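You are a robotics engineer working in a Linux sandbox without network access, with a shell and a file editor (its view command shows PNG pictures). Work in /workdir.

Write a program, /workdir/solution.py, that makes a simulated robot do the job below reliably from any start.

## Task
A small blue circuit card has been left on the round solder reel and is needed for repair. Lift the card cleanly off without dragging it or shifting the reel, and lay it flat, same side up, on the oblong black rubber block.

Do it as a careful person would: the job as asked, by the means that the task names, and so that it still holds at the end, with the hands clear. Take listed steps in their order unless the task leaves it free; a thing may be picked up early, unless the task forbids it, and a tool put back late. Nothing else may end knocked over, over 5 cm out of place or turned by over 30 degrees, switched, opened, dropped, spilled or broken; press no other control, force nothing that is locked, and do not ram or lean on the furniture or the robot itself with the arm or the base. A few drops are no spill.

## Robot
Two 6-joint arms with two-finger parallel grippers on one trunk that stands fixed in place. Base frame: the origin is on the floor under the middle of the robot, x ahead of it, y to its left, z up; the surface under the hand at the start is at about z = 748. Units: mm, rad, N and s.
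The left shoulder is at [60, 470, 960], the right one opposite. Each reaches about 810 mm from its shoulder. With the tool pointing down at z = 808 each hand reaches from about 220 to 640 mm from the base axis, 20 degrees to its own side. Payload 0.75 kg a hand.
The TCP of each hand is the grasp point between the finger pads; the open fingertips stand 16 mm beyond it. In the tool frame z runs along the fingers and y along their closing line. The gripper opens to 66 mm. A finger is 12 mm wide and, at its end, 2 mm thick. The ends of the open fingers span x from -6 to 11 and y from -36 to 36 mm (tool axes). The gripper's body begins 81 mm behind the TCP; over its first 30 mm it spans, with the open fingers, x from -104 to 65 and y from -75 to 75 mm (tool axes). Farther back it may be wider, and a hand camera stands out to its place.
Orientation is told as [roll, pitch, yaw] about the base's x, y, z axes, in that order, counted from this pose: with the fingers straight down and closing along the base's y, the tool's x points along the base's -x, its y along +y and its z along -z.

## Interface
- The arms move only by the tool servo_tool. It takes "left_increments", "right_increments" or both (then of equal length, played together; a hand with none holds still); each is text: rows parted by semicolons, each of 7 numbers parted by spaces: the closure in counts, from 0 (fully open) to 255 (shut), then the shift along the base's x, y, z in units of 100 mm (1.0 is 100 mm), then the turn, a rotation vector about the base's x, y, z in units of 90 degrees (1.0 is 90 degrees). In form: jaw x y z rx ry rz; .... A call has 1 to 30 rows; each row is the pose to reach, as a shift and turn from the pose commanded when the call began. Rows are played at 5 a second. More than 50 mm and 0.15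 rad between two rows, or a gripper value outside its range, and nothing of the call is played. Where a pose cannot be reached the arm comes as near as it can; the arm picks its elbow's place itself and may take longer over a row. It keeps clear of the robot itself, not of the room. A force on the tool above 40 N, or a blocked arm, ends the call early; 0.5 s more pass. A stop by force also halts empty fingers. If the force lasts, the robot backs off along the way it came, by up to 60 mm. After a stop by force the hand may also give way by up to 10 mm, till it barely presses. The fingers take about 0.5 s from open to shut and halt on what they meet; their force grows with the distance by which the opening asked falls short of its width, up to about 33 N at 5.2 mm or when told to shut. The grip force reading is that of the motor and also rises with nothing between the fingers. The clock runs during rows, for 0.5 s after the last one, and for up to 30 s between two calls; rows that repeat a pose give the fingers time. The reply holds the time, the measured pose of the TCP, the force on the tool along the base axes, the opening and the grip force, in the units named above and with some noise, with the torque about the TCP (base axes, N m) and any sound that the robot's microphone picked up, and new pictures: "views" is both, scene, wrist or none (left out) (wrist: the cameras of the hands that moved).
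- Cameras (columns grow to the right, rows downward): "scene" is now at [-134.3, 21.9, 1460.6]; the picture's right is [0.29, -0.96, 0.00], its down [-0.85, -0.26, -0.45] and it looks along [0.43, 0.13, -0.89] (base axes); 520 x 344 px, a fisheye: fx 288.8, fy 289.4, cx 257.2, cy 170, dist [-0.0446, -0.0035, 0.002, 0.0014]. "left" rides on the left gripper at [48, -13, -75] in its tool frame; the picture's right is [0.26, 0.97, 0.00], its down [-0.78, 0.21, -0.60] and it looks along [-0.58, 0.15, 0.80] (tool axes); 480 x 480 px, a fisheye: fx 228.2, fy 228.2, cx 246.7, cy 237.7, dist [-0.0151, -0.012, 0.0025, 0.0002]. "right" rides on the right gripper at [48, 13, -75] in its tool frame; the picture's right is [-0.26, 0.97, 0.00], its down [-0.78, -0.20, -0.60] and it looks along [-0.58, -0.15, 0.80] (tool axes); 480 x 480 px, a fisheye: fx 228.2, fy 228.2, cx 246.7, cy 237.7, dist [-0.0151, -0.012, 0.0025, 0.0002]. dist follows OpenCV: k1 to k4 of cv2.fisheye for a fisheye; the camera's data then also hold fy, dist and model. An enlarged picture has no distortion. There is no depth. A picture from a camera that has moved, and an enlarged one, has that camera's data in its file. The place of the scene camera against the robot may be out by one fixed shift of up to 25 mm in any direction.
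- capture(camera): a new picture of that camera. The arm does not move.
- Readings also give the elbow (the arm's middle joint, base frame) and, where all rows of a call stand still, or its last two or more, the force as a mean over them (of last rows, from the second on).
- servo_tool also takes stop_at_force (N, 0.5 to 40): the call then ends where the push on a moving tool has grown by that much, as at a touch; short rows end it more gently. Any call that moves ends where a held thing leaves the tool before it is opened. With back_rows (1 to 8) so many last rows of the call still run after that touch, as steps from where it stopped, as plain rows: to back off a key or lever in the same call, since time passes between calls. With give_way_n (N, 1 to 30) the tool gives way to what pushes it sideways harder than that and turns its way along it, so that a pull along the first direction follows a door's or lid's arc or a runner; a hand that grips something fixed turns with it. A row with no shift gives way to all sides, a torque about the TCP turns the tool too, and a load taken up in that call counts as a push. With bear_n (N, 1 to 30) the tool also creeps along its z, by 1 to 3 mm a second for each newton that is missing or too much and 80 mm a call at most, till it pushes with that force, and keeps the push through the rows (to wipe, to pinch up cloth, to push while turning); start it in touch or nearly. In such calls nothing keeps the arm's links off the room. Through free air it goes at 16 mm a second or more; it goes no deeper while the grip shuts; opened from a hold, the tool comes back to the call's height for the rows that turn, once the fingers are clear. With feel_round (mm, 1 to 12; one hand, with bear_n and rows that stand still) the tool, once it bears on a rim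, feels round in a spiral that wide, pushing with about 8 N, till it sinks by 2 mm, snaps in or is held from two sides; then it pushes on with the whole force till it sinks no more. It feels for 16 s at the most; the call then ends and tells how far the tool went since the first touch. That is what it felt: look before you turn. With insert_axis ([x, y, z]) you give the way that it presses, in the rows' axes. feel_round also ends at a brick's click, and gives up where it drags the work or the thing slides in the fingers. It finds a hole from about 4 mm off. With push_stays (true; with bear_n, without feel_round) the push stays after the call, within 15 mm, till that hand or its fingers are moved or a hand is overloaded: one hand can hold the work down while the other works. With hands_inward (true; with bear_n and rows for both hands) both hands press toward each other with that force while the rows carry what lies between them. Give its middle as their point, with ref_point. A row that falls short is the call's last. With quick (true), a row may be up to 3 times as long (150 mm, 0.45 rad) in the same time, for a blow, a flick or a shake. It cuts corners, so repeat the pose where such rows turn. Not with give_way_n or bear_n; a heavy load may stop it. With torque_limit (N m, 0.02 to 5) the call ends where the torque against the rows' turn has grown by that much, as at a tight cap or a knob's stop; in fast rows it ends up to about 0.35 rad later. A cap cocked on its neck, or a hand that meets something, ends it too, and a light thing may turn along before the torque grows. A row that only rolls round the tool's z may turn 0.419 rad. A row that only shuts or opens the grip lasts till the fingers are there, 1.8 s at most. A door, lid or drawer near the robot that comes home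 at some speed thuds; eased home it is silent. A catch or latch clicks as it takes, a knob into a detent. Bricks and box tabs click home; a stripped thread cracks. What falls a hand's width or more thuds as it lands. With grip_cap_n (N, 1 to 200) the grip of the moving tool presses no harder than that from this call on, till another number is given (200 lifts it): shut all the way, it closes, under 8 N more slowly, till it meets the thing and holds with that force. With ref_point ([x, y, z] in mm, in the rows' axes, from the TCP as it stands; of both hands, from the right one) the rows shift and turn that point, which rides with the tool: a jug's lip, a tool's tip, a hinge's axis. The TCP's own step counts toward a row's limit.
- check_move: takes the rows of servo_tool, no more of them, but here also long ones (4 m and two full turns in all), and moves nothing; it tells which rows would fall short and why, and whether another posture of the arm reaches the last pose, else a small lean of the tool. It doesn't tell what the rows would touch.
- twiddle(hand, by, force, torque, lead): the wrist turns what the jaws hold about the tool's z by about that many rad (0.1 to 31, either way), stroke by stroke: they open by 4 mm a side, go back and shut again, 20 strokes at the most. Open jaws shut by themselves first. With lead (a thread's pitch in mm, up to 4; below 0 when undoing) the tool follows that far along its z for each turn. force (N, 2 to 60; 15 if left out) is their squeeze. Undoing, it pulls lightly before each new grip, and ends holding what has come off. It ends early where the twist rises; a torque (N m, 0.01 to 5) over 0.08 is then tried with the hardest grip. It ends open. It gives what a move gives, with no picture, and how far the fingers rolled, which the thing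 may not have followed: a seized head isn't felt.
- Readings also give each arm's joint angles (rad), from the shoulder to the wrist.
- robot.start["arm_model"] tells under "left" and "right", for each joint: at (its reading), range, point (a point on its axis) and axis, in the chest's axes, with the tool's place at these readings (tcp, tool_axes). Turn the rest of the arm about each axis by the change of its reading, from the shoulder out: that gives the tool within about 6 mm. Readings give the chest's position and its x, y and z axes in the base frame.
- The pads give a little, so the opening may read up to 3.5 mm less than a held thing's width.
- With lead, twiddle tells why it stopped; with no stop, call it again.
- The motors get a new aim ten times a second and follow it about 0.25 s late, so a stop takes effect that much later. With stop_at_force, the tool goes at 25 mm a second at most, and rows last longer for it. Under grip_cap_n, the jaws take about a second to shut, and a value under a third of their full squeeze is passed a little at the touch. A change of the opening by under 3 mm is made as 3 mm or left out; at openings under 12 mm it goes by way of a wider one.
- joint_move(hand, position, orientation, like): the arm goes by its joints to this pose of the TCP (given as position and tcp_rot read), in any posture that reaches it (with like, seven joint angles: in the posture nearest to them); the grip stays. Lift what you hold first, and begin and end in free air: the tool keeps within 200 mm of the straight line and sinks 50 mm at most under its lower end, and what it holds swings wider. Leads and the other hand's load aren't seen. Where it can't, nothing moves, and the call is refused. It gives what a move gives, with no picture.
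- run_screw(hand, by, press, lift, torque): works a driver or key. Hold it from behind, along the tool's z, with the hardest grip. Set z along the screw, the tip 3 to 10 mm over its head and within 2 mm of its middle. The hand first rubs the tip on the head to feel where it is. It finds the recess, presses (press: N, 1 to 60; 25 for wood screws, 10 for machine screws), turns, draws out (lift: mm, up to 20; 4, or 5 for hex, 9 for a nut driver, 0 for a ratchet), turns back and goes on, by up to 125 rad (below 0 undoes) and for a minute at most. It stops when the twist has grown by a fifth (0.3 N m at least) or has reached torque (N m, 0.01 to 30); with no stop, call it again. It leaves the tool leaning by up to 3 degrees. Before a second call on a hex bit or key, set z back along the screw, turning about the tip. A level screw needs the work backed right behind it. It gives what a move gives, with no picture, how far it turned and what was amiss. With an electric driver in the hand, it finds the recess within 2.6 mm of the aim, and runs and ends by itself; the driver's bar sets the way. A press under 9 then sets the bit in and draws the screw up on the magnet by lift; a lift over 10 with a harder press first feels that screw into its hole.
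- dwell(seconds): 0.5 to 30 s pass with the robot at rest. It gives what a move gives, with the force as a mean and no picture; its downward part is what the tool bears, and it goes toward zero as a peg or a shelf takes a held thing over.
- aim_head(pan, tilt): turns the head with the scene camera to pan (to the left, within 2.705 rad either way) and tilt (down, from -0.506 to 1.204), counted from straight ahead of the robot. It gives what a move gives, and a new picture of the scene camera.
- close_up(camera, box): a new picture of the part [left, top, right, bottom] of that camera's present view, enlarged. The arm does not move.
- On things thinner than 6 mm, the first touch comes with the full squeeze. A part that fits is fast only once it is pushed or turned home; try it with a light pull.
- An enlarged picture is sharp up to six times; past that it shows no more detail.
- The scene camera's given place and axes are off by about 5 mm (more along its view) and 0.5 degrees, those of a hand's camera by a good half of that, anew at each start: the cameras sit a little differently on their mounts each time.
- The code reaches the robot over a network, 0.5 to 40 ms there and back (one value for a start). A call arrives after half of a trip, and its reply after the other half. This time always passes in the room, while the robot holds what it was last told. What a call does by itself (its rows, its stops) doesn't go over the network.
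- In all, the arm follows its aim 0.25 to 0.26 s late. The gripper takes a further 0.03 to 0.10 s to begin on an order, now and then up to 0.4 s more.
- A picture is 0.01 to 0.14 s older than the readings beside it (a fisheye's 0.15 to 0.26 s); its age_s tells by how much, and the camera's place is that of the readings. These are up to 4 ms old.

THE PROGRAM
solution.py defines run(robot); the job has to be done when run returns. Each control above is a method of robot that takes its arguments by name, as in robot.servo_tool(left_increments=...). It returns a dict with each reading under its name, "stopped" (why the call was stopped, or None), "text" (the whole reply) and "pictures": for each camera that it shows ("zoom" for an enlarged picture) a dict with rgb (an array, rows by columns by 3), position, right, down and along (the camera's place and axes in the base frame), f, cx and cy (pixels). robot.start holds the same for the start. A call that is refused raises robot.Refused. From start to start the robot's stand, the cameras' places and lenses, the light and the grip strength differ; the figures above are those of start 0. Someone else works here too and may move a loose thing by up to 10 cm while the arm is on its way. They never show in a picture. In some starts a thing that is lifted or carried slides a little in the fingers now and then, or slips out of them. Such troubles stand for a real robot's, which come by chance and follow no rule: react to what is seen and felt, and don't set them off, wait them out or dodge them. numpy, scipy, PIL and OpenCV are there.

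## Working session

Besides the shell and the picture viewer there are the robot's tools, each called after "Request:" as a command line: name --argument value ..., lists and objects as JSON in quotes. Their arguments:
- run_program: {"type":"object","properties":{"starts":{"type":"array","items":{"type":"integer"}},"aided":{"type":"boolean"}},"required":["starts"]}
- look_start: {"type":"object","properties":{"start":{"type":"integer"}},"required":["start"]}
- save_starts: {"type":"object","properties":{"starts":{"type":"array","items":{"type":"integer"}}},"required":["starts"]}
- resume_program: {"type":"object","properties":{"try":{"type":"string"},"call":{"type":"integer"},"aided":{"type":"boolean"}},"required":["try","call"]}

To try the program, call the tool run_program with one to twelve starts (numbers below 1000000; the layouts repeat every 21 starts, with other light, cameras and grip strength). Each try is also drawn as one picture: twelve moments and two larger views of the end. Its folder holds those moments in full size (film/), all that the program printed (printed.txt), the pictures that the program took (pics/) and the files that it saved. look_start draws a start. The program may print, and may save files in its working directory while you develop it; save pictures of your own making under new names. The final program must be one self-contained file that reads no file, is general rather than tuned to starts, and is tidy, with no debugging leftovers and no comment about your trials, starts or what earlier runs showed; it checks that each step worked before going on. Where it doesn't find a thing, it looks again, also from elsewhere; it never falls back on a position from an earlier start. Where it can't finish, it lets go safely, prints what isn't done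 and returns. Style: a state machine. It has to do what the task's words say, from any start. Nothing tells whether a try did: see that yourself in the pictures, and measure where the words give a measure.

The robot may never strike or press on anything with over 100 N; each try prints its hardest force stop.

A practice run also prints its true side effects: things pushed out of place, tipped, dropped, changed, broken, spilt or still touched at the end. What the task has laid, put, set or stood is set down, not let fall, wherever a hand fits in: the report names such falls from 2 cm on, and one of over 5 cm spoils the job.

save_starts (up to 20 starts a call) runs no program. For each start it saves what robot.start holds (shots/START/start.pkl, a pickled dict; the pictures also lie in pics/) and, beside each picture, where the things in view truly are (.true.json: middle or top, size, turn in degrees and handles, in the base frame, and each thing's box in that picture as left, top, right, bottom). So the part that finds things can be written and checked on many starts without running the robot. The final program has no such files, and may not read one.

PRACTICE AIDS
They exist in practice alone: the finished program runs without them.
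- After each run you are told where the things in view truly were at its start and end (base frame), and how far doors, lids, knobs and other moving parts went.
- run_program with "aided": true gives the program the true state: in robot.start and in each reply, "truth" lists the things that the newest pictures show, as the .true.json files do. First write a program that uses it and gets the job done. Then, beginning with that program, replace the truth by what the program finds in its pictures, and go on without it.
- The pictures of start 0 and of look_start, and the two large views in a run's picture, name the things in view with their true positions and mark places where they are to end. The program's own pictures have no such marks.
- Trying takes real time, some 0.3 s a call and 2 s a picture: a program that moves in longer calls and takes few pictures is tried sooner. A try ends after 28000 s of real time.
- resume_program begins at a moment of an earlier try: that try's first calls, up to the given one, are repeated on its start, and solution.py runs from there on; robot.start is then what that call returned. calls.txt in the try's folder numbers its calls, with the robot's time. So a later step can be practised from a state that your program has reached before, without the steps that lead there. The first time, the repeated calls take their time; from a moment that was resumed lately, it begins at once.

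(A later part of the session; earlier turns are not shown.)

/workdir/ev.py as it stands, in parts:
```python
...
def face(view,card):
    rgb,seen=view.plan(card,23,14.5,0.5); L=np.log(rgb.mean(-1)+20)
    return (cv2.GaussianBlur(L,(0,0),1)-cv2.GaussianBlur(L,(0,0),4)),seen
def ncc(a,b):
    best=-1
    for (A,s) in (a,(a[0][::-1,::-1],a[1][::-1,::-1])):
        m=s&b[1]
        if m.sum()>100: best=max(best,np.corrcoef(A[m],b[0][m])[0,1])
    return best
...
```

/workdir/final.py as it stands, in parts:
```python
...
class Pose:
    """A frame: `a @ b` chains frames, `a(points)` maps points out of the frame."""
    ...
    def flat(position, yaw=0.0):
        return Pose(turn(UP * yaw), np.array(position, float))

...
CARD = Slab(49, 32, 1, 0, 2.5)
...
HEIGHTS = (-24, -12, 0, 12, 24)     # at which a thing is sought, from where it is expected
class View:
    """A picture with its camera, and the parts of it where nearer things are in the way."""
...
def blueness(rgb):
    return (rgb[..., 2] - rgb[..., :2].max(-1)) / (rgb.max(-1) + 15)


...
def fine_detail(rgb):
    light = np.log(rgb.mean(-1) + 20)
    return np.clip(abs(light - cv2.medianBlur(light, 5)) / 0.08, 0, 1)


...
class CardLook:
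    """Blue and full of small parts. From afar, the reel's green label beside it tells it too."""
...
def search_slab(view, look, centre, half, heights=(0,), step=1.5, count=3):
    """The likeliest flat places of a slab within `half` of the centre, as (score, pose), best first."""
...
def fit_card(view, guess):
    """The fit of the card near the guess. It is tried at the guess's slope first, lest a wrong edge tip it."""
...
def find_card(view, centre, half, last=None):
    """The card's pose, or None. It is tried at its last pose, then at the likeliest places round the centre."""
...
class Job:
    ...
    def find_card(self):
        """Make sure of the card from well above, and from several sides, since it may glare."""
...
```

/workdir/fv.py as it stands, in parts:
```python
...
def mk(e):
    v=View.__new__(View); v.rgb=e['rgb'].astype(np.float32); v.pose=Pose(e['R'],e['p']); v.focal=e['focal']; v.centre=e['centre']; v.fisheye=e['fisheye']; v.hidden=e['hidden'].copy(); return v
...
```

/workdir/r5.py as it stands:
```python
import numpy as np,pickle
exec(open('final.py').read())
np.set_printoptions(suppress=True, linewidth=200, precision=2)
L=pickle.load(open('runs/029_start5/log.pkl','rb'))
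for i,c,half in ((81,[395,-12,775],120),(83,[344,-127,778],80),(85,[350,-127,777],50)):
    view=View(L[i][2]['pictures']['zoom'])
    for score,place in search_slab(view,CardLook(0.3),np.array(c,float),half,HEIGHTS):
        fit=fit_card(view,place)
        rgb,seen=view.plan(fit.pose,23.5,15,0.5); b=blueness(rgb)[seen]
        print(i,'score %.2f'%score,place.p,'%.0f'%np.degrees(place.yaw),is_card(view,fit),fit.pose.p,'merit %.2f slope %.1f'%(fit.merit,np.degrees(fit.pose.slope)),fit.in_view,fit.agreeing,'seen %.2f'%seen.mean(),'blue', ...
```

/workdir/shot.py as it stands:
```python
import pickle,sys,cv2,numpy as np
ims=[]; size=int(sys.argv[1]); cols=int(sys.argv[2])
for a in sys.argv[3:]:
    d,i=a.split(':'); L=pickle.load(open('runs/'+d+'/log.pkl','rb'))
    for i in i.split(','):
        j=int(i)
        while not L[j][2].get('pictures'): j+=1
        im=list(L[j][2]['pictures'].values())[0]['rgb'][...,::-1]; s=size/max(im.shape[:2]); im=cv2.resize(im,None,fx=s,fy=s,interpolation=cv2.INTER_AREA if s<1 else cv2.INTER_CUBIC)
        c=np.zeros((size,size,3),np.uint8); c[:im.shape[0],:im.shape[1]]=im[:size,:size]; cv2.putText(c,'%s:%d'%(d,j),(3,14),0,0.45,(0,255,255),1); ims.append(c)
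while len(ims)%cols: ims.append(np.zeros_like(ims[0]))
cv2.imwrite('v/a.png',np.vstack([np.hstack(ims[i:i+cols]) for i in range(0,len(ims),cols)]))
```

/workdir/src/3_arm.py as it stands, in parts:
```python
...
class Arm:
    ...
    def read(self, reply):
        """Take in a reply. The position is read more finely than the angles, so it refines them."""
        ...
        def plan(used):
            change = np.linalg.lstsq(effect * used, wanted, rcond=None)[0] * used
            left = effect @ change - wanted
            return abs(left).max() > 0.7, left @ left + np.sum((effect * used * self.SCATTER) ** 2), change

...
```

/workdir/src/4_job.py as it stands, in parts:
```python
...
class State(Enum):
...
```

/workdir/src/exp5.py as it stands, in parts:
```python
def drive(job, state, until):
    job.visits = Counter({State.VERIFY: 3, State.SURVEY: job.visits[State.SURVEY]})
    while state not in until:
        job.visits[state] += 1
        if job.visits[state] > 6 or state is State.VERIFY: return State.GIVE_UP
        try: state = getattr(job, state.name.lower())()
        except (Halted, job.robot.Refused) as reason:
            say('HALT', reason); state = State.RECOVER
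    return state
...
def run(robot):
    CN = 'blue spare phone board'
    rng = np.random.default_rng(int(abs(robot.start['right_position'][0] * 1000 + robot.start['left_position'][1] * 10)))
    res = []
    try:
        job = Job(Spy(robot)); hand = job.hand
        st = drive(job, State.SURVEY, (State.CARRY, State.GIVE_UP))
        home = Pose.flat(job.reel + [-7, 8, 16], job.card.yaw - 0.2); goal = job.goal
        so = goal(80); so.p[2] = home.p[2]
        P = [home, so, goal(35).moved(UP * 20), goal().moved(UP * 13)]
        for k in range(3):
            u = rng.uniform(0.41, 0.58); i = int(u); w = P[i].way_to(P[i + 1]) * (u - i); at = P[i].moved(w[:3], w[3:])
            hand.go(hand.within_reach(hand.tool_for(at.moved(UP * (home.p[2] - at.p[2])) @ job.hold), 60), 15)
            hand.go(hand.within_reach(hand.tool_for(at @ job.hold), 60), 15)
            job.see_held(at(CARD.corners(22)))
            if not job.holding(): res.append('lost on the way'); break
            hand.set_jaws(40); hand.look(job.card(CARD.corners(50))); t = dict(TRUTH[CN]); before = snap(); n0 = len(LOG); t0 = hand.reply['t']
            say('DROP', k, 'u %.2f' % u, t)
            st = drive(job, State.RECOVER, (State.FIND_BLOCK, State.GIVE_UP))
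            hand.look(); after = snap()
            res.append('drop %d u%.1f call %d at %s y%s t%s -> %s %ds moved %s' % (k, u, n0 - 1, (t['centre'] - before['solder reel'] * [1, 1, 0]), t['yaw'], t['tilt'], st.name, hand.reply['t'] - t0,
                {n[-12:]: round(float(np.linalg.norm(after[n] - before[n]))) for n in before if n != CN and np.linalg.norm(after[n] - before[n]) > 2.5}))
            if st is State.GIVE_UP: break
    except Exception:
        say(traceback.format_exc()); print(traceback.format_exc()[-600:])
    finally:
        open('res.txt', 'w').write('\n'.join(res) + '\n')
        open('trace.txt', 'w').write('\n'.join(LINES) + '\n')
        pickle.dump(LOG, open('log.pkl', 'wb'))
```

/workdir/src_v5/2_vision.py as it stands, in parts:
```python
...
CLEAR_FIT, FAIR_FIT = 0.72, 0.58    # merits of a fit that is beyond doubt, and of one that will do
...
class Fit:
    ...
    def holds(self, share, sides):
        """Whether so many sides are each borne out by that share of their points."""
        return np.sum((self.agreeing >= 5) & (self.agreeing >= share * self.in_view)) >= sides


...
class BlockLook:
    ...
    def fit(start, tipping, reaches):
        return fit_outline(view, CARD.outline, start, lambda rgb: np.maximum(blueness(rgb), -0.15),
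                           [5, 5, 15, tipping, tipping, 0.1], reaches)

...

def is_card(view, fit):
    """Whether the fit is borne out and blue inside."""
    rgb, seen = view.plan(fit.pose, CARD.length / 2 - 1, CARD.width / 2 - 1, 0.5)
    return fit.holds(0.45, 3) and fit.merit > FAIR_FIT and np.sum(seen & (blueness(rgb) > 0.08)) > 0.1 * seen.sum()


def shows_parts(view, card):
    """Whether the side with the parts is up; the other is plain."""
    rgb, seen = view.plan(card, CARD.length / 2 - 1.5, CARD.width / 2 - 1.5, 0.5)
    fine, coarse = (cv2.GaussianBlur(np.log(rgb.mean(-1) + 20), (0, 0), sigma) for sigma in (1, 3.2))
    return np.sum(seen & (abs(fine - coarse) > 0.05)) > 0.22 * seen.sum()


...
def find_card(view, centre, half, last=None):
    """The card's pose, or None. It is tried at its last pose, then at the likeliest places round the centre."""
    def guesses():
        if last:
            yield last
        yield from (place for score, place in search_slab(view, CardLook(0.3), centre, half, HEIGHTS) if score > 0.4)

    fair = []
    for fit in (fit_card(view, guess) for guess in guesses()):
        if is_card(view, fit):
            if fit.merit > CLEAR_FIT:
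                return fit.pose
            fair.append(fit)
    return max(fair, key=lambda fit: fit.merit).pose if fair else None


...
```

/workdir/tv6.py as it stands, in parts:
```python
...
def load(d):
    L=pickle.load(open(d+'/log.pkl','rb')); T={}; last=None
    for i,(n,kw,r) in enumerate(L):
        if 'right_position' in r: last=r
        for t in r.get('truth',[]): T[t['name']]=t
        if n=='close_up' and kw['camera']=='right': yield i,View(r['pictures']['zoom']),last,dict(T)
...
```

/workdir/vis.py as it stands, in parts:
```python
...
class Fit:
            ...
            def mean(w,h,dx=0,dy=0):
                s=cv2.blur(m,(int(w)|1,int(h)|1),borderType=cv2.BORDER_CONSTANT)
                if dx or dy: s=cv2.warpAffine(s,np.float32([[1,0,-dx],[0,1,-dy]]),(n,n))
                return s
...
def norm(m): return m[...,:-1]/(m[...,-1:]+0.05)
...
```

```bash
cd /workdir && cat fv.py | head -20; cat > r6.py <<'E'
exec(open('ev.py').read().split("def groups")[0])
np.set_printoptions(suppress=True, linewidth=200, precision=2)
Gs=pickle.load(open('groups.pkl','rb')); R=pickle.load(open('res2.pkl','rb'))
rows=[]
for g,(c,t,sh) in zip(Gs,R):
    if c is None: continue
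    v=mk(g); c=Pose(*c)
    if ncc(face(v,c),g['tpl'])<0.4: continue
    rgb,seen=v.plan(c,23.5,15,0.5); b=blueness(rgb)[seen]
    sat=((rgb[...,2]-rgb[...,0])/(rgb.max(-1)+15))[seen]
    rows.append((g['run'],g['i'],g['kind'],np.percentile(b,90),np.percentile(sat,90),fine_detail(rgb)[seen].mean()))
for kind in ('far','near','held'):
    a=np.array([r[3:] for r in rows if r[2]==kind]); print(kind,len(a)); print(np.percentile(a,[0,1,5,25,50,100],axis=0).T)
for r in sorted(rows,key=lambda r:r[3])[:14]: print(r[:3],np.array(r[3:]))
# the display, wherever the truth shows it in a wrist picture
import glob
out={}
for d in sorted(glob.glob('runs/02[0-9]*')):
    try: L=pickle.load(open(d+'/log.pkl','rb'))
    except Exception: continue
    lay=int(d.split('start')[1])%21%3; p=np.array([[394,-128,762],[344,-78,762],[344,-128,762]][lay],float)
    for n,k,r in L[1:12]:
        for cam,pic in r.get('pictures',{}).items():
            if k.get('camera')!='right': continue
            v=View(pic); rgb,seen=v.plan(Pose.flat(p),14,14,0.5)
            if seen.mean()<0.6: continue
            b=blueness(rgb)[seen]; sat=((rgb[...,2]-rgb[...,0])/(rgb.max(-1)+15))[seen]
            out[d[5:].split('_')[1]]=(np.percentile(b,85),np.percentile(sat,85))
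a=np.array(list(out.values())); print('display',len(a)); print(np.percentile(a,[0,25,50,75,90,100],axis=0).T)
E
python3 r6.py
```

```text
import pickle,sys
exec(open('src/1_geometry.py').read()); exec(open('src/2_vision.py').read())
np.set_printoptions(suppress=True,linewidth=200,precision=1)
def mk(e):
    v=View.__new__(View); v.rgb=e['rgb'].astype(np.float32); v.pose=Pose(e['R'],e['p']); v.focal=e['focal']; v.centre=e['centre']; v.fisheye=e['fisheye']; v.hidden=e['hidden'].copy(); return v
def draw(e,poses,size=480,label=''):
    v=mk(e); im=v.rgb[...,::-1].astype(np.uint8).copy(); s=size/im.shape[0]; im=cv2.resize(im,None,fx=s,fy=s)
    for P,c in zip(poses,[(0,255,255),(0,255,0),(255,0,255),(255,255,255)]):
        if P is None: continue
        px=(v.project(P(CARD.corners()[[0,1,3,2]]))+.5)*s-.5
        cv2.polylines(im,[np.round(px*8).astype(np.int32)],True,c,1,cv2.LINE_AA,3)
    cv2.putText(im,'%s:%d %s'%(e['run'],e['i'],label),(3,14),0,0.45,(0,255,255),1)
    c=np.zeros((size,size,3),np.uint8); c[:im.shape[0],:im.shape[1]]=im[:size,:size]
    return c
def sheet(ims,cols):
    while len(ims)%cols: ims.append(np.zeros_like(ims[0]))
    cv2.imwrite('v/a.png',np.vstack([np.hstack(ims[i:i+cols]) for i in range(0,len(ims),cols)]))
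def G(e): return Pose(e['gR'],e['gp'])
def RES(e): return None if e['res'] is None else Pose(*e['res'])
far 70
[[0.11 0.11 0.15 0.24 0.26 0.38]
 [0.13 0.14 0.2  0.32 0.39 0.56]
 [0.27 0.27 0.28 0.37 0.4  0.55]]
near 552
[[0.15 0.17 0.19 0.27 0.31 0.41]
 [0.2  0.22 0.29 0.4  0.47 0.64]
 [0.33 0.35 0.37 0.41 0.44 0.58]]
held 125
[[0.17 0.18 0.19 0.26 0.32 0.4 ]
 [0.23 0.24 0.28 0.37 0.47 0.59]
 [0.35 0.37 0.39 0.42 0.45 0.58]]
('020_start4', 144, 'far') [0.11 0.13 0.43]
('021_start41', 25, 'far') [0.11 0.15 0.32]
('020_start4', 79, 'far') [0.12 0.14 0.44]
('020_start4', 47, 'far') [0.13 0.16 0.45]
('020_start4', 55, 'near') [0.15 0.2  0.4 ]
('020_start4', 58, 'near') [0.16 0.22 0.39]
('020_start4', 57, 'near') [0.16 0.21 0.4 ]
('020_start4', 87, 'near') [0.16 0.22 0.4 ]
('020_start4', 60, 'near') [0.16 0.21 0.4 ]
('020_start4', 65, 'near') [0.17 0.22 0.42]
('020_start7', 108, 'far') [0.17 0.24 0.28]
('020_start4', 49, 'near') [0.17 0.23 0.44]
('020_start4', 81, 'near') [0.17 0.23 0.45]
('020_start4', 72, 'held') [0.17 0.23 0.41]
display 26
[[-0.25  0.01  0.03  0.06  0.08  0.1 ]
 [-0.11  0.03  0.06  0.1   0.15  0.16]]
```

```bash
cd /workdir && cat > r7.py <<'E'
exec(open('ev.py').read().split("def groups")[0])
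np.set_printoptions(suppress=True, linewidth=200, precision=2)
Gs=pickle.load(open('groups.pkl','rb')); R=pickle.load(open('res2.pkl','rb'))
rows=[]
for g,(c,t,sh) in zip(Gs,R):
    if c is None: continue
    v=mk(g); c=Pose(*c); n=ncc(face(v,c),g['tpl'])
    f=fit_card(v,c); sh=np.where(f.in_view>=15,f.agreeing/np.maximum(f.in_view,1),1)
    rgb,seen=v.plan(c,23.5,15,0.5)
    rows.append((sh.min(),g['run'],g['i'],g['kind'],round(n,2),f.in_view,f.agreeing,round(float(np.percentile(blueness(rgb)[seen],90)),2)))
rows.sort(key=lambda r:r[0])
print(np.percentile([r[0] for r in rows if r[4]>0.4],[0,1,2,5,25,50]))
for r in rows[:25]: print('%.2f'%r[0],*r[1:])
E
python3 r7.py
```

```text
[0.29 0.32 0.36 0.4  0.53 0.61]
0.00 021_start47 65 near 0.04 [28. 28. 45. 45.] [23.  0. 31. 40.] 0.39
0.24 021_start47 67 near 0.23 [28. 28. 45. 45.] [22. 28. 11. 42.] 0.4
0.29 021_start41 94 held 0.74 [28. 28. 31. 28.] [27. 27.  9. 28.] 0.33
0.32 020_start0 61 near 0.56 [28. 28. 45. 45.] [ 9. 28. 45. 45.] 0.33
0.32 020_start0 64 near 0.5 [28. 28. 45. 45.] [ 9. 28. 45. 44.] 0.32
0.32 021_start41 79 near 0.87 [28. 28. 31. 28.] [28. 28. 10. 27.] 0.33
0.32 021_start41 82 held 0.86 [28. 28. 31. 29.] [28. 28. 10. 28.] 0.33
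0.32 021_start41 84 held 0.75 [28. 28. 31. 29.] [28. 28. 10. 28.] 0.32
0.32 021_start41 88 held 0.75 [28. 28. 31. 28.] [28. 26. 10. 28.] 0.31
0.32 021_start41 90 held 0.74 [28. 28. 31. 29.] [28. 27. 10. 28.] 0.33
0.32 021_start41 92 held 0.72 [28. 28. 31. 29.] [27. 27. 10. 28.] 0.34
0.33 021_start47 77 near 0.49 [28. 28. 45. 45.] [25. 27. 15. 45.] 0.36
0.34 021_start41 96 held 0.75 [28. 28. 32. 29.] [27. 27. 11. 29.] 0.33
0.36 021_start47 61 far 0.7 [28. 28. 45. 45.] [17. 28. 16. 43.] 0.38
0.36 021_start47 76 near 0.49 [28. 28. 45. 45.] [25. 27. 16. 44.] 0.36
0.36 021_start47 79 near 0.44 [28. 28. 45. 45.] [24. 28. 16. 45.] 0.35
0.36 021_start47 81 near 0.43 [28. 28. 45. 45.] [25. 28. 16. 44.] 0.35
0.36 020_start6 199 near 0.74 [28. 28. 45. 45.] [28. 26. 16. 44.] 0.32
0.36 020_start3 167 held 0.42 [28. 28. 28. 23.] [28. 27. 10. 22.] 0.28
0.36 021_start41 49 near 0.87 [28. 28. 33. 32.] [28. 28. 12. 31.] 0.32
0.37 020_start6 31 held 0.75 [28. 28. 35. 34.] [28. 28. 13. 34.] 0.33
0.38 021_start47 74 near 0.72 [28. 28. 45. 45.] [28. 27. 17. 45.] 0.39
0.38 021_start45 32 near 0.85 [28. 28. 34. 33.] [28. 28. 13. 29.] 0.32
0.38 021_start45 38 held 0.8 [28. 28. 34. 33.] [28. 27. 13. 32.] 0.31
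0.39 020_start4 33 held 0.86 [28. 28. 36. 32.] [28. 27. 14. 32.] 0.26
```

```bash
cd /workdir && cp src/4_job.py v/4_job_pull.py && cp v/4_job_cramped.py src/4_job.py && python3 - <<'E'
p='src/2_vision.py'; s=open(p).read()
a=s.index('def is_card'); b=s.index('def shows_parts')
s=s[:a]+'''def is_card(view, fit):
    """Whether the fit is borne out, with no side missing that should show, and deep blue inside."""
    rgb, seen = view.plan(fit.pose, CARD.length / 2 - 1, CARD.width / 2 - 1, 0.5)
    missing = (fit.in_view >= 15) & (fit.agreeing < 0.2 * fit.in_view)
    return (fit.holds(0.45, 3) and fit.merit > FAIR_FIT and not missing.any()
            and np.sum(seen & (blueness(rgb) > 0.1)) > 0.1 * seen.sum())


'''+s[b:]
open(p,'w').write(s)
E
./build.sh; python3 r5.py | cut -c1-110; cp res2.pkl res2_prev.pkl; timeout 560 python3 ev2.py > ev2b.out; python3 - <<'E'
import pickle,numpy as np
A=pickle.load(open('res2_prev.pkl','rb')); B=pickle.load(open('res2.pkl','rb')); Gs=pickle.load(open('groups.pkl','rb'))
for g,a,b in zip(Gs,A,B):
    if (a[0] is None)!=(b[0] is None) or a[0] is not None and np.linalg.norm(a[0][1]-b[0][1])>0.3: print(g['run'],g['i'],g['kind'],None if a[0] is None else a[0][1].round(1),None if b[0] is None else b[0][1].round(1))
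print(len(B))
E
```

```text
1222 solution.py
81 score 1.35 [393.14  -1.44 787.  ] 90 True [393.2   -0.93 777.07] merit 0.70 slope 9.6 [28. 28. 45. 45.] [28
81 score 0.98 [384.44  13.22 763.  ] 174 False [383.73  11.91 778.7 ] merit 0.29 slope 39.2 [28. 28. 45. 45.] 
81 score 0.61 [417.12  -9.76 799.  ] 174 False [419.09  -8.42 797.6 ] merit 0.20 slope 1.2 [28. 28. 45. 45.] [
83 score 0.70 [ 349.38 -121.75  802.  ] 138 False [ 349.51 -122.71  777.2 ] merit 0.70 slope 0.2 [28. 28. 45. 
83 score 0.70 [ 356.63 -152.7   802.  ] 90 False [ 354.68 -156.46  788.35] merit 0.31 slope 1.1 [28. 28. 45. 4
83 score 0.59 [ 394.21 -162.99  802.  ] 42 False [ 396.08 -165.49  791.55] merit 0.07 slope 0.8 [28. 28. 45. 3
85 score 0.71 [ 351.76 -125.04  789.  ] 138 False [ 350.07 -124.6   775.98] merit 0.65 slope 0.5 [28. 28. 45. 
85 score 0.68 [ 366.72 -162.24  777.  ] 48 False [ 362.97 -163.81  786.47] merit 0.11 slope 0.6 [28. 17. 45.  
85 score 0.54 [ 347.28 -156.28  801.  ] 36 False [ 346.36 -158.28  795.57] merit 0.09 slope 1.8 [28. 28. 45. 4
021_start47 65 near [374.4  19.7 798.2] None
021_start47 67 near [376.2  19.9 776.5] None
823
```

```bash
cd /workdir && cat > r8.py <<'E'
import numpy as np,pickle,glob,multiprocessing as mp
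exec(open('final.py').read())
np.set_printoptions(suppress=True, linewidth=200, precision=1)
def one(d):
    L=pickle.load(open(d+'/log.pkl','rb')); out=[]; n=0
    lay=int(d.split('start')[1])%21%3; off=np.array([[50,-50,0],[0,0,0],[0,-50,0]][lay],float)
    for i,(name,k,r) in enumerate(L[:16]):
        if k.get('camera')!='right': continue
        pic=list(r['pictures'].values())[0]
        if pic['position'][2]<940: continue
        view=View(pic); n+=1
        for score,place in search_slab(view,CardLook(0.3),np.array([400,20,775.0])+off,190,(-12,12),step=2,count=8):
            if score<0.3: continue
            fit=fit_card(view,place); p=fit.pose.p-off
            if np.linalg.norm(p[:2]-[430,34])<30: continue
            if fit.merit>0.5: out.append((d[5:],i,'%.2f'%score,p,'%.2f'%fit.merit,is_card(view,fit),fit.agreeing))
    return n,out
if __name__=='__main__':
    ds=sorted(glob.glob('runs/025*')+glob.glob('runs/021*')+glob.glob('runs/024*'))
    with mp.Pool(2) as P: res=P.map(one,ds)
    print(sum(n for n,_ in res),'views')
    for _,o in res:
        for x in o: print(*x)
E
timeout 570 python3 r8.py
```

```text
77 views
021_start40 6 1.67 [430.8 -13.  782. ] 0.88 True [27. 28. 36. 39.]
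021_start40 6 0.74 [429.7   2.2 672.1] 0.61 False [ 0. 28. 37. 25.]
021_start40 6 0.71 [373.   15.  758.4] 0.76 False [25. 28. 17. 42.]
021_start40 8 1.77 [431.5 -15.6 784.2] 0.88 True [28. 28. 30. 43.]
021_start40 8 1.09 [424.5  -7.9 708.6] 0.63 False [28.  0. 40. 25.]
021_start40 8 0.71 [373.2  11.1 759.3] 0.78 False [26. 28. 16. 45.]
021_start41 8 0.74 [411.9   4.7 760.1] 0.55 False [ 0. 22. 31.  0.]
021_start41 12 0.52 [347.9 -83.7 805.6] 0.60 False [28.  3. 28. 33.]
021_start42 6 0.97 [432.6  70.8 690.6] 0.58 False [ 0. 23. 26. 38.]
021_start43 6 1.08 [401.2  59.2 693. ] 0.59 False [ 0. 23. 23. 41.]
021_start43 6 0.75 [351.1  71.2 779.6] 0.83 False [27. 26. 34. 41.]
021_start43 8 0.61 [362.1  62.3 777.4] 0.73 False [28. 16. 36. 33.]
021_start45 6 0.51 [355.9 -75.7 767.6] 0.63 False [28.  0. 28. 36.]
021_start45 6 0.49 [ 498.2 -120.8  794.3] 0.50 False [ 0.  3.  0. 30.]
021_start46 6 0.89 [370.   51.3 744.2] 0.84 False [21. 28. 37. 38.]
021_start46 6 0.59 [390.8 151.7 763.4] 0.52 False [ 0.  8. 33. 38.]
021_start46 8 0.93 [371.8  49.5 750.5] 0.93 False [28. 28. 38. 45.]
021_start47 6 1.00 [376.9  82.3 766.2] 0.85 False [23. 28. 35. 42.]
021_start47 6 0.76 [352.  -58.  773.5] 0.61 False [28.  0. 26. 37.]
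021_start47 6 0.70 [ 393.9 -107.9  782.3] 0.61 False [ 0.  0.  0. 41.]
021_start47 8 1.05 [372.3  76.9 764.9] 0.94 False [28. 28. 38. 45.]
021_start48 6 0.80 [369.2  64.4 753.6] 0.91 False [27. 28. 36. 42.]
021_start48 6 0.47 [392.1 162.6 778.2] 0.57 False [ 0. 14. 31. 40.]
021_start48 8 0.83 [370.9  61.8 757.9] 0.94 False [28. 28. 36. 45.]
021_start49 6 0.82 [356.6  64.7 765.6] 0.84 False [22. 28. 37. 39.]
021_start49 8 0.84 [362.5  60.1 766.9] 0.93 False [28. 28. 38. 45.]
021_start50 6 0.63 [365.1  64.7 769.1] 0.70 False [25. 28. 12. 40.]
021_start50 8 0.63 [371.   60.  767.8] 0.76 False [28. 26. 14. 45.]
021_start51 6 1.07 [425.6  65.9 679.8] 0.58 False [22.  0. 38. 26.]
021_start51 6 0.68 [367.9  75.7 765.8] 0.69 False [24. 28. 16. 36.]
021_start51 8 0.72 [371.   65.2 766.8] 0.75 False [28. 26. 16. 43.]
024_start3 8 0.69 [369.4  59.3 762. ] 0.87 False [28. 28. 27. 45.]
024_start5 6 0.86 [377.1  81.8 765.1] 0.92 False [28. 28. 36. 45.]
024_start5 6 0.59 [403.  176.2 799.2] 0.59 False [ 0. 16. 32. 39.]
024_start5 6 0.57 [344.8 -60.9 755.7] 0.68 False [28.  0. 13. 39.]
024_start5 8 0.86 [373.3  73.6 765.9] 0.94 False [28. 28. 38. 45.]
024_start8 6 0.75 [403.5  58.7 690.4] 0.65 True [24. 28. 45. 17.]
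024_start8 6 0.65 [361.5  67.  772.1] 0.71 False [25. 28. 11. 44.]
025_start60 6 1.68 [385.7  31.5 775.8] 0.94 True [28. 27. 45. 40.]
025_start60 6 0.67 [329.   59.4 745.7] 0.84 False [23. 28. 34. 41.]
025_start60 6 0.61 [305.4 -83.2 755.4] 0.65 False [28.  0. 15. 38.]
025_start60 8 1.66 [380.5  33.9 778.2] 0.95 True [28. 28. 45. 42.]
025_start60 8 0.62 [375.1  42.8 696.9] 0.54 False [ 0. 28. 41. 13.]
025_start61 6 1.55 [427.1 -14.9 783.3] 0.84 True [28. 28. 26. 41.]
025_start61 6 0.64 [ 453.8 -168.6  792.6] 0.55 False [ 2.  1.  0. 44.]
025_start61 8 1.62 [428.7 -16.2 785.4] 0.85 True [28. 28. 25. 44.]
025_start61 8 0.91 [422.2  -7.8 709.6] 0.63 False [ 0. 28. 26. 39.]
025_start62 6 0.74 [363.   52.4 751.9] 0.92 False [28. 28. 37. 45.]
025_start62 8 0.71 [364.3  50.1 751.5] 0.88 False [25. 28. 36. 44.]
025_start63 6 1.02 [431.3  73.3 681.6] 0.61 False [ 0. 23. 27. 41.]
025_start63 6 0.74 [374.9  80.7 764.5] 0.85 False [24. 28. 35. 40.]
025_start63 6 0.57 [352.2 -59.3 769.6] 0.69 False [28.  0. 29. 37.]
025_start63 8 0.76 [371.2  71.1 764.5] 0.92 False [28. 28. 36. 45.]
025_start64 6 1.08 [407.1  65.6 697.4] 0.58 False [ 0. 24. 24. 39.]
025_start64 6 0.65 [358.3  75.4 782.9] 0.64 False [23. 28. 14. 34.]
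025_start65 8 0.66 [366.8  62.  772. ] 0.76 False [27. 27. 15. 44.]
025_start66 6 0.82 [374.5  62.9 759.3] 0.84 False [24. 28. 35. 38.]
025_start66 6 0.58 [350.4 -79.6 763.5] 0.70 False [28.  0. 11. 38.]
025_start66 6 0.51 [396.  161.6 784.9] 0.57 False [ 0. 10. 35. 39.]
025_start66 8 0.85 [372.6  60.2 759.8] 0.91 False [26. 28. 36. 45.]
025_start67 6 0.57 [373.5  48.8 752. ] 0.74 False [26. 27. 19. 37.]
025_start67 8 0.67 [372.3  50.1 753.4] 0.85 False [27. 28. 25. 45.]
025_start68 6 1.04 [429.5  74.8 691.3] 0.57 False [ 0. 22. 25. 39.]
025_start68 6 0.75 [376.   84.5 771.5] 0.81 False [25. 28. 26. 42.]
025_start68 6 0.62 [350.  -55.  776.4] 0.62 False [28.  0. 27. 36.]
025_start68 8 0.73 [374.   79.7 770.6] 0.86 False [28. 28. 27. 45.]
025_start68 13 0.52 [373.6  77.3 770.1] 0.76 False [28. 27. 13. 45.]
025_start69 6 0.70 [371.   69.6 762.2] 0.72 False [25. 28. 15. 38.]
025_start69 8 0.69 [370.5  63.3 764.1] 0.80 False [28. 28. 16. 45.]
025_start71 6 0.79 [366.2  70.1 767.3] 0.93 False [28. 28. 37. 45.]
025_start71 8 0.80 [367.8  62.  767.8] 0.94 False [28. 28. 38. 45.]
```

```bash
cd /workdir && cat > r9.py <<'E'
import numpy as np,pickle,glob,multiprocessing as mp
exec(open('final.py').read())
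np.set_printoptions(suppress=True, linewidth=200, precision=2)
def one(d):
    L=pickle.load(open(d+'/log.pkl','rb')); out=[]
    for i,(name,k,r) in enumerate(L[:9]):
        if k.get('camera')!='right': continue
        pic=list(r['pictures'].values())[0]; view=View(pic)
        c=find_card(view,np.array([440,10,775.0]),110)
        if c is None: continue
        def pct(p):
            rgb,seen=view.plan(p,23.5,15,0.5); return np.percentile(blueness(rgb)[seen],90)
        for score,place in search_slab(view,CardLook(0),c.p+[-58,30,-22],50,(-12,0,12),step=2,count=4):
            fit=fit_card(view,place)
            if fit.merit>0.65 and np.linalg.norm(fit.pose.p-c.p)>45: out.append((d[5:],i,pct(c),pct(fit.pose))); break
    return out
if __name__=='__main__':
    ds=sorted(glob.glob('runs/025*')+glob.glob('runs/021*')+glob.glob('runs/024*')+glob.glob('runs/023*')+glob.glob('runs/022*'))
    with mp.Pool(2) as P: res=sum(P.map(one,ds),[])
    a=np.array([r[2:] for r in res]); print(len(a)); print(np.percentile(a,[0,5,50,95,100],axis=0).T)
E
timeout 570 python3 r9.py
```

```text
63
[[ 0.15  0.23  0.33  0.38  0.39]
 [-0.03 -0.01  0.01  0.07  0.08]]
```

```bash
cd /workdir && cat > r10.py <<'E'
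import numpy as np,pickle,sys
exec(open('final.py').read())
np.set_printoptions(suppress=True, linewidth=200, precision=1)
L=pickle.load(open('runs/021_start41/log.pkl','rb'))
for i,(name,k,r) in enumerate(L[:34]):
    if k.get('camera')!='right': continue
    view=View(list(r['pictures'].values())[0])
    for score,place in search_slab(view,CardLook(0.3),np.array([430,-10,785.]),90,HEIGHTS,count=2):
        fit=fit_card(view,place); rgb,seen=view.plan(fit.pose,23.5,15,0.5)
        if fit.merit>0.5: print(i,name,view.pose.p,'%.2f'%score,fit.pose.p,'%.2f'%fit.merit,'blue %.3f'%np.percentile(blueness(rgb)[seen],90),is_card(view,fit))
E
python3 r10.py; python3 shot.py 330 4 021_start41:6,11,15,25
```

```text
6 close_up [ 458.2  -35.6 1076.1] 0.61 [412.7 -38.  760.8] 0.52 blue 0.159 False
8 close_up [ 398.7  -25.1 1077.7] 0.72 [412.1 -45.6 757.7] 0.56 blue 0.246 False
12 close_up [ 424.7  -34.4 1076.6] 0.78 [411.9 -44.9 760.3] 0.52 blue 0.225 False
14 close_up [ 424.2  -34.6 1076.8] 1.46 [423.2 -34.9 771.7] 0.82 blue 0.298 True
16 close_up [ 424.1  -34.5 1077.3] 1.54 [423.  -34.3 772.6] 0.74 blue 0.231 True
16 close_up [ 424.1  -34.5 1077.3] 0.65 [425.7 -16.2 648.5] 0.55 blue 0.248 False
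25 close_up [ 483.3  -36.6 1061.5] 1.18 [425.  -29.9 777.5] 0.77 blue 0.113 True
25 close_up [ 483.3  -36.6 1061.5] 0.55 [402.8  -9.1 663.9] 0.71 blue 0.140 True
27 close_up [441.3  -7.4 974.3] 1.56 [428.1 -28.7 774.3] 0.81 blue 0.276 True
27 close_up [441.3  -7.4 974.3] 0.84 [422.  -18.8 697.6] 0.61 blue 0.253 False
29 close_up [444.3  -6.4 920. ] 1.45 [430.6 -25.  775.1] 0.80 blue 0.253 True
29 close_up [444.3  -6.4 920. ] 0.78 [424.1 -14.1 721.3] 0.58 blue 0.208 False
30 close_up [444.3  -6.4 920.1] 1.48 [430.6 -24.9 775.1] 0.82 blue 0.291 True
30 close_up [444.3  -6.4 920.1] 0.81 [424.1 -14.1 720. ] 0.61 blue 0.247 False
31 capture [444.4  -6.4 920.2] 1.47 [430.3 -24.5 775.3] 0.82 blue 0.212 True
31 capture [444.4  -6.4 920.2] 0.78 [423.7 -13.5 721.8] 0.57 blue 0.176 False
```

View /workdir/v/a.png

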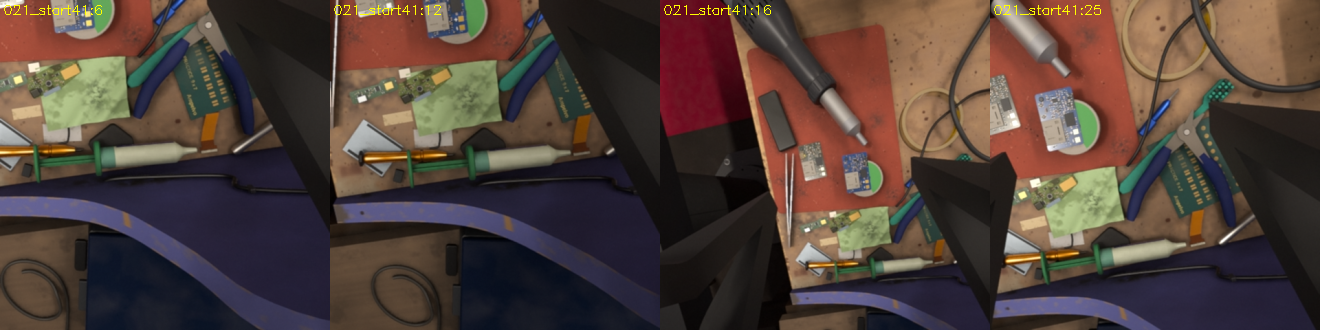

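```bash
cd /workdir && python3 - <<'E'
p='src/2_vision.py'; s=open(p).read()
s=s.replace("(blueness(rgb) > 0.1)) > 0.1 * seen.sum())","(blueness(rgb) > 0.11)) > 0.1 * seen.sum())")
s=s.replace("        if is_card(view, fit):\n","        if is_card(view, fit) and abs(fit.pose.p[2] - centre[2]) < 2 * max(HEIGHTS):\n")
open(p,'w').write(s)
E
./build.sh; cp res2.pkl res2_prev.pkl; timeout 560 python3 ev2.py > ev2b.out; python3 - <<'E'
import pickle,numpy as np
A=pickle.load(open('res2_prev.pkl','rb')); B=pickle.load(open('res2.pkl','rb')); Gs=pickle.load(open('groups.pkl','rb'))
for g,a,b in zip(Gs,A,B):
    if (a[0] is None)!=(b[0] is None) or a[0] is not None and np.linalg.norm(a[0][1]-b[0][1])>0.3: print(g['run'],g['i'],g['kind'],None if a[0] is None else a[0][1].round(1),None if b[0] is None else b[0][1].round(1))
print(len(B))
E
sed -i 's/rng.uniform(0.41, 0.58)/rng.uniform(0.50, 0.64)/; s/for k in range(3)/for k in range(1)/' src/exp5.py
python3 - <<'E'
s=open('/workdir/src/exp5.py').read()
s=s.replace("st = drive(job, State.RECOVER, (State.FIND_BLOCK, State.GIVE_UP))","st = drive(job, State.RECOVER, (State.DONE, State.GIVE_UP))")
s=s.replace("job.visits[state] > 6 or state is State.VERIFY","job.visits[state] > 7")
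open('/workdir/src/exp5.py','w').write(s)
E
./build.sh src/exp5.py
```

```text
1222 solution.py
823
1262 solution.py
```

Request:
run_program --starts '[1,4,5,6]' --aided true

```text
start 1: the program ran to its end; ended at 117 s after 93 calls; force stops 0; side effects: none; picture: runs/030_start1/film.png
truly, at the start (base frame, mm): blue spare phone board middle [429.0, 34.0, 788.0], turned -92.0 degrees; black hard rubber block middle [335.0, 125.0, 766.0], turned -80.0 degrees; solder reel middle [437.0, 26.0, 775.0], turned -90.0 degrees; zoom knob middle [345.0, 315.0, 947.0], turned to 60.0 degrees (shut 0.0, open 240.0); microscope head middle [376.0, 310.0, 939.0], slid to -0.3 (shut -20.0, open 30.0); ring lamp dial middle [328.0, 317.0, 866.0], turned to 0.0 degrees (shut 0.0, open 180.0); focus knob middle [515.0, 291.0, 863.0], turned to -3.2 degrees (shut -200.0, open 300.0); hot-air gun middle [378.0, 188.0, 789.0], turned -61.0 degrees; syringe plunger middle [400.0, -98.0, 780.0], slid to 0.0 (shut 0.0, open 45.0); gold screwdriver middle [373.0, -89.0, 767.0], turned -9.0 degrees; grey rubber boot middle [362.0, -107.0, 762.0], turned -115.0 degrees; small phone display middle [344.0, -78.0, 761.0], turned -136.0 degrees; cream paper strip middle [371.0, -54.0, 760.0], its own corners [[358.0, -49.0, 760.0], [358.0, -59.0, 760.0], [384.0, -59.0, 760.0], [384.0, -49.0, 760.0]], 100% lying open; paper scrap middle [399.0, -78.0, 760.0], its own corners [[383.0, -67.0, 760.0], [381.0, -84.0, 760.0], [415.0, -88.0, 760.0], [417.0, -71.0, 760.0]], 100% lying open; narrow charging board middle [355.0, -26.0, 762.0], turned -171.0 degrees; flux syringe middle [469.0, -103.0, 776.0], turned 175.0 degrees
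truly, at the end (base frame, mm): blue spare phone board middle [335.0, 126.0, 774.0], turned -81.0 degrees; black hard rubber block middle [334.0, 126.0, 769.0], turned -81.0 degrees; solder reel middle [437.0, 28.0, 779.0], turned -91.0 degrees; hot-air gun middle [379.0, 189.0, 789.0], turned -61.0 degrees; red silicone mat middle [400.0, 103.0, 764.0], turned -90.0 degrees; microscope head middle [376.0, 310.0, 939.0], slid to -0.3 (shut -20.0, open 30.0); zoom knob middle [345.0, 315.0, 947.0], turned to 60.0 degrees (shut 0.0, open 240.0); phone board middle [373.0, 65.0, 761.0], turned -87.0 degrees; ring lamp dial middle [328.0, 317.0, 866.0], turned to 0.0 degrees (shut 0.0, open 180.0); steel tweezers leaf middle [319.0, 7.0, 772.0], turned to -0.0 degrees (shut 0.0, open 4.0); steel tweezers middle [327.0, 15.0, 772.0], turned 76.0 degrees; small shield can middle [385.0, -16.0, 761.0], turned -90.0 degrees; narrow charging board middle [355.0, -26.0, 762.0], turned -171.0 degrees; scrap microphone board middle [401.0, -28.0, 763.0], turned -163.0 degrees; focus knob middle [515.0, 291.0, 863.0], turned to -3.2 degrees (shut -200.0, open 300.0); cream paper strip middle [371.0, -54.0, 760.0], its own corners [[358.0, -49.0, 760.0], [358.0, -59.0, 760.0], [384.0, -59.0, 760.0], [384.0, -49.0, 760.0]], 100% lying open
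truly, parts that move: zoom knob turns from 0 (shut) to 240 (open) degrees: 60 at the start, 60 to 60 on the way, 60 at the end; microscope head slides from -20 (shut) to 30 (open) mm: -0.3 at the start, -0.3 to -0.3 on the way, -0.3 at the end; ring lamp dial turns from 0 (shut) to 180 (open) degrees: 0 at the start, 0 to 0 on the way, 0 at the end; focus knob turns from -200 (shut) to 300 (open) degrees: -3.2 at the start, -3.2 to -3.2 on the way, -3.2 at the end; syringe plunger slides from 0 (shut) to 45 (open) mm: 0 at the start, 0 to 0 on the way, 0 at the end; steel tweezers leaf turns from 0 (shut) to 4 (open) degrees: -0 at the start, -0 to -0 on the way, -0 at the end
The card lies flat on the block.

start 4: the program ran to its end; ended at 114 s after 96 calls; force stops 0; side effects: none; picture: runs/030_start4/film.png
truly, at the start (base frame, mm): blue spare phone board middle [429.0, 34.0, 788.0], turned -92.0 degrees; black hard rubber block middle [335.0, 125.0, 766.0], turned -80.0 degrees; solder reel middle [437.0, 26.0, 775.0], turned -90.0 degrees; microscope head middle [375.0, 310.0, 939.0], slid to -0.3 (shut -20.0, open 30.0); zoom knob middle [345.0, 315.0, 947.0], turned to 60.0 degrees (shut 0.0, open 240.0); ring lamp dial middle [328.0, 317.0, 866.0], turned to 0.0 degrees (shut 0.0, open 180.0); syringe plunger middle [400.0, -98.0, 780.0], slid to 0.0 (shut 0.0, open 45.0); gold screwdriver middle [373.0, -89.0, 767.0], turned -9.0 degrees; small phone display middle [344.0, -78.0, 761.0], turned -136.0 degrees; narrow charging board middle [355.0, -26.0, 762.0], turned -171.0 degrees; steel tweezers middle [330.0, 14.0, 767.0], turned 77.0 degrees; cream paper strip middle [371.0, -54.0, 760.0], its own corners [[358.0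, -49.0, 760.0], [358.0, -59.0, 760.0], [384.0, -59.0, 760.0], [384.0, -49.0, 760.0]], 100% lying open; steel tweezers leaf middle [323.0, 5.0, 767.0], turned to -0.0 degrees (shut 0.0, open 4.0); grey rubber boot middle [362.0, -107.0, 762.0], turned -115.0 degrees; scrap microphone board middle [401.0, -28.0, 763.0], turned -162.0 degrees; small shield can middle [385.0, -15.0, 761.0], turned -90.0 degrees
truly, at the end (base frame, mm): blue spare phone board middle [334.0, 125.0, 772.0], turned -80.0 degrees; black hard rubber block middle [335.0, 125.0, 766.0], turned -80.0 degrees; solder reel middle [437.0, 26.0, 775.0], turned -90.0 degrees; hot-air gun middle [379.0, 187.0, 789.0], turned -61.0 degrees; burnt charging port middle [358.0, 74.0, 765.0], turned -89.0 degrees; phone board middle [371.0, 64.0, 764.0], turned -89.0 degrees; red silicone mat middle [400.0, 102.0, 761.0], turned -90.0 degrees; steel tweezers leaf middle [323.0, 5.0, 767.0], turned to -0.0 degrees (shut 0.0, open 4.0); steel tweezers middle [330.0, 14.0, 767.0], turned 77.0 degrees; zoom knob middle [345.0, 315.0, 947.0], turned to 60.0 degrees (shut 0.0, open 240.0); microscope head middle [375.0, 310.0, 939.0], slid to -0.3 (shut -20.0, open 30.0); ring lamp dial middle [328.0, 317.0, 866.0], turned to 0.0 degrees (shut 0.0, open 180.0); small shield can middle [385.0, -15.0, 761.0], turned -90.0 degrees; narrow charging board middle [355.0, -26.0, 762.0], turned -171.0 degrees; scrap microphone board middle [401.0, -28.0, 763.0], turned -162.0 degrees; cream paper strip middle [371.0, -54.0, 760.0], its own corners [[358.0, -49.0, 760.0], [358.0, -59.0, 760.0], [384.0, -59.0, 760.0], [384.0, -49.0, 760.0]], 100% lying open
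truly, parts that move: microscope head slides from -20 (shut) to 30 (open) mm: -0.3 at the start, -0.3 to -0.3 on the way, -0.3 at the end; zoom knob turns from 0 (shut) to 240 (open) degrees: 60 at the start, 60 to 60 on the way, 60 at the end; ring lamp dial turns from 0 (shut) to 180 (open) degrees: 0 at the start, 0 to 0 on the way, 0 at the end; syringe plunger slides from 0 (shut) to 45 (open) mm: 0 at the start, 0 to 0 on the way, 0 at the end; steel tweezers leaf turns from 0 (shut) to 4 (open) degrees: -0 at the start, -0 to -0 on the way, -0 at the end; focus knob turns from -200 (shut) to 300 (open) degrees: -3.2 at the start, -3.2 to -3.2 on the way, -3.2 at the end
The card lies flat on the block.

start 5: the program ran to its end; ended at 109 s after 90 calls; force stops 0; side effects: none; picture: runs/030_start5/film.png
truly, at the start (base frame, mm): blue spare phone board middle [430.0, -16.0, 788.0], turned -92.0 degrees; black hard rubber block middle [335.0, 75.0, 766.0], turned -80.0 degrees; solder reel middle [437.0, -24.0, 775.0], turned -90.0 degrees; zoom knob middle [345.0, 265.0, 947.0], turned to 60.0 degrees (shut 0.0, open 240.0); microscope head middle [376.0, 260.0, 939.0], slid to -0.3 (shut -20.0, open 30.0); ring lamp dial middle [328.0, 267.0, 866.0], turned to 0.0 degrees (shut 0.0, open 180.0); focus knob middle [515.0, 241.0, 863.0], turned to -3.2 degrees (shut -200.0, open 300.0); hot-air gun middle [378.0, 139.0, 789.0], turned -61.0 degrees; microscope middle [425.0, 349.0, 895.0], turned -98.0 degrees; lid middle [376.0, 327.0, 787.0], turned -90.0 degrees; green tip cleaner tin middle [376.0, 327.0, 781.0], turned -90.0 degrees; white coded backlight module middle [359.0, 298.0, 761.0], turned -98.0 degrees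; red test probe middle [322.0, 373.0, 779.0], turned -111.0 degrees; white cable offcut middle [286.0, 373.0, 778.0]; steel tweezers leaf middle [323.0, -45.0, 767.0], turned to -0.0 degrees (shut 0.0, open 4.0); steel tweezers middle [330.0, -36.0, 767.0], turned 77.0 degrees
truly, at the end (base frame, mm): blue spare phone board middle [335.0, 73.0, 772.0], turned -80.0 degrees; black hard rubber block middle [335.0, 75.0, 766.0], turned -80.0 degrees; solder reel middle [437.0, -24.0, 775.0], turned -90.0 degrees; hot-air gun middle [379.0, 138.0, 789.0], turned -61.0 degrees; burnt charging port middle [359.0, 24.0, 765.0], turned -89.0 degrees; red silicone mat middle [400.0, 52.0, 761.0], turned -90.0 degrees; phone board middle [371.0, 14.0, 764.0], turned -89.0 degrees; zoom knob middle [345.0, 265.0, 947.0], turned to 60.0 degrees (shut 0.0, open 240.0); microscope head middle [376.0, 260.0, 939.0], slid to -0.3 (shut -20.0, open 30.0); steel tweezers leaf middle [323.0, -45.0, 767.0], turned to -0.0 degrees (shut 0.0, open 4.0); steel tweezers middle [330.0, -36.0, 767.0], turned 77.0 degrees; small shield can middle [385.0, -65.0, 761.0], turned -90.0 degrees; narrow charging board middle [355.0, -76.0, 762.0], turned -171.0 degrees; scrap microphone board middle [401.0, -78.0, 763.0], turned -162.0 degrees; cream paper strip middle [371.0, -104.0, 760.0], its own corners [[358.0, -99.0, 760.0], [358.0, -109.0, 760.0], [384.0, -109.0, 760.0], [384.0, -99.0, 760.0]], 100% lying open; focus knob middle [515.0, 241.0, 863.0], turned to -3.2 degrees (shut -200.0, open 300.0)
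truly, parts that move: zoom knob turns from 0 (shut) to 240 (open) degrees: 60 at the start, 60 to 60 on the way, 60 at the end; microscope head slides from -20 (shut) to 30 (open) mm: -0.3 at the start, -0.3 to -0.3 on the way, -0.3 at the end; ring lamp dial turns from 0 (shut) to 180 (open) degrees: 0 at the start, 0 to 0 on the way, 0 at the end; focus knob turns from -200 (shut) to 300 (open) degrees: -3.2 at the start, -3.2 to -3.2 on the way, -3.2 at the end; steel tweezers leaf turns from 0 (shut) to 4 (open) degrees: -0 at the start, -0 to -0 on the way, -0 at the end; syringe plunger slides from 0 (shut) to 45 (open) mm: 0 at the start, 0 to 0 on the way, 0 at the end
The card lies flat on the block.

start 6: the program ran to its end; ended at 107 s after 88 calls; force stops 0; side effects: none; picture: runs/030_start6/film.png
truly, at the start (base frame, mm): blue spare phone board middle [480.0, -16.0, 788.0], turned -92.0 degrees; black hard rubber block middle [385.0, 75.0, 766.0], turned -80.0 degrees; solder reel middle [487.0, -24.0, 775.0], turned -90.0 degrees; zoom knob middle [395.0, 265.0, 947.0], turned to 60.0 degrees (shut 0.0, open 240.0); microscope head middle [426.0, 260.0, 939.0], slid to -0.3 (shut -20.0, open 30.0); ring lamp dial middle [378.0, 267.0, 866.0], turned to 0.0 degrees (shut 0.0, open 180.0); hot-air gun middle [428.0, 139.0, 789.0], turned -61.0 degrees; red silicone mat middle [450.0, 52.0, 761.0], turned -90.0 degrees; phone board middle [421.0, 14.0, 764.0], turned -89.0 degrees; focus knob middle [565.0, 241.0, 863.0], turned to -3.2 degrees (shut -200.0, open 300.0); steel tweezers leaf middle [373.0, -45.0, 767.0], turned to -0.0 degrees (shut 0.0, open 4.0); steel tweezers middle [380.0, -36.0, 767.0], turned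 77.0 degrees; white coded backlight module middle [409.0, 298.0, 761.0], turned -98.0 degrees; lid middle [426.0, 327.0, 787.0], turned -90.0 degrees; green tip cleaner tin middle [426.0, 327.0, 781.0], turned -90.0 degrees; small phone display middle [394.0, -128.0, 761.0], turned -136.0 degrees
truly, at the end (base frame, mm): blue spare phone board middle [384.0, 75.0, 772.0], turned -80.0 degrees; black hard rubber block middle [385.0, 75.0, 766.0], turned -80.0 degrees; solder reel middle [486.0, -23.0, 775.0], turned -90.0 degrees; hot-air gun middle [429.0, 138.0, 789.0], turned -61.0 degrees; burnt charging port middle [409.0, 24.0, 765.0], turned -89.0 degrees; phone board middle [422.0, 14.0, 764.0], turned -89.0 degrees; red silicone mat middle [450.0, 52.0, 761.0], turned -90.0 degrees; steel tweezers leaf middle [373.0, -45.0, 767.0], turned to -0.0 degrees (shut 0.0, open 4.0); steel tweezers middle [380.0, -36.0, 767.0], turned 77.0 degrees; zoom knob middle [395.0, 265.0, 947.0], turned to 60.0 degrees (shut 0.0, open 240.0); microscope head middle [426.0, 260.0, 939.0], slid to -0.3 (shut -20.0, open 30.0); ring lamp dial middle [378.0, 267.0, 866.0], turned to 0.0 degrees (shut 0.0, open 180.0); small shield can middle [435.0, -66.0, 761.0], turned -90.0 degrees; narrow charging board middle [405.0, -76.0, 762.0], turned -171.0 degrees; scrap microphone board middle [451.0, -78.0, 763.0], turned -162.0 degrees; cream paper strip middle [421.0, -104.0, 760.0], its own corners [[408.0, -99.0, 760.0], [408.0, -109.0, 760.0], [434.0, -109.0, 760.0], [434.0, -99.0, 760.0]], 100% lying open
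truly, parts that move: zoom knob turns from 0 (shut) to 240 (open) degrees: 60 at the start, 60 to 60 on the way, 60 at the end; microscope head slides from -20 (shut) to 30 (open) mm: -0.3 at the start, -0.3 to -0.3 on the way, -0.3 at the end; ring lamp dial turns from 0 (shut) to 180 (open) degrees: 0 at the start, 0 to 0 on the way, 0 at the end; focus knob turns from -200 (shut) to 300 (open) degrees: -3.2 at the start, -3.2 to -3.2 on the way, -3.2 at the end; steel tweezers leaf turns from 0 (shut) to 4 (open) degrees: -0 at the start, -0 to -0 on the way, -0 at the end; syringe plunger slides from 0 (shut) to 45 (open) mm: 0 at the start, 0 to 0 on the way, 0 at the end
The card lies flat on the block.
```

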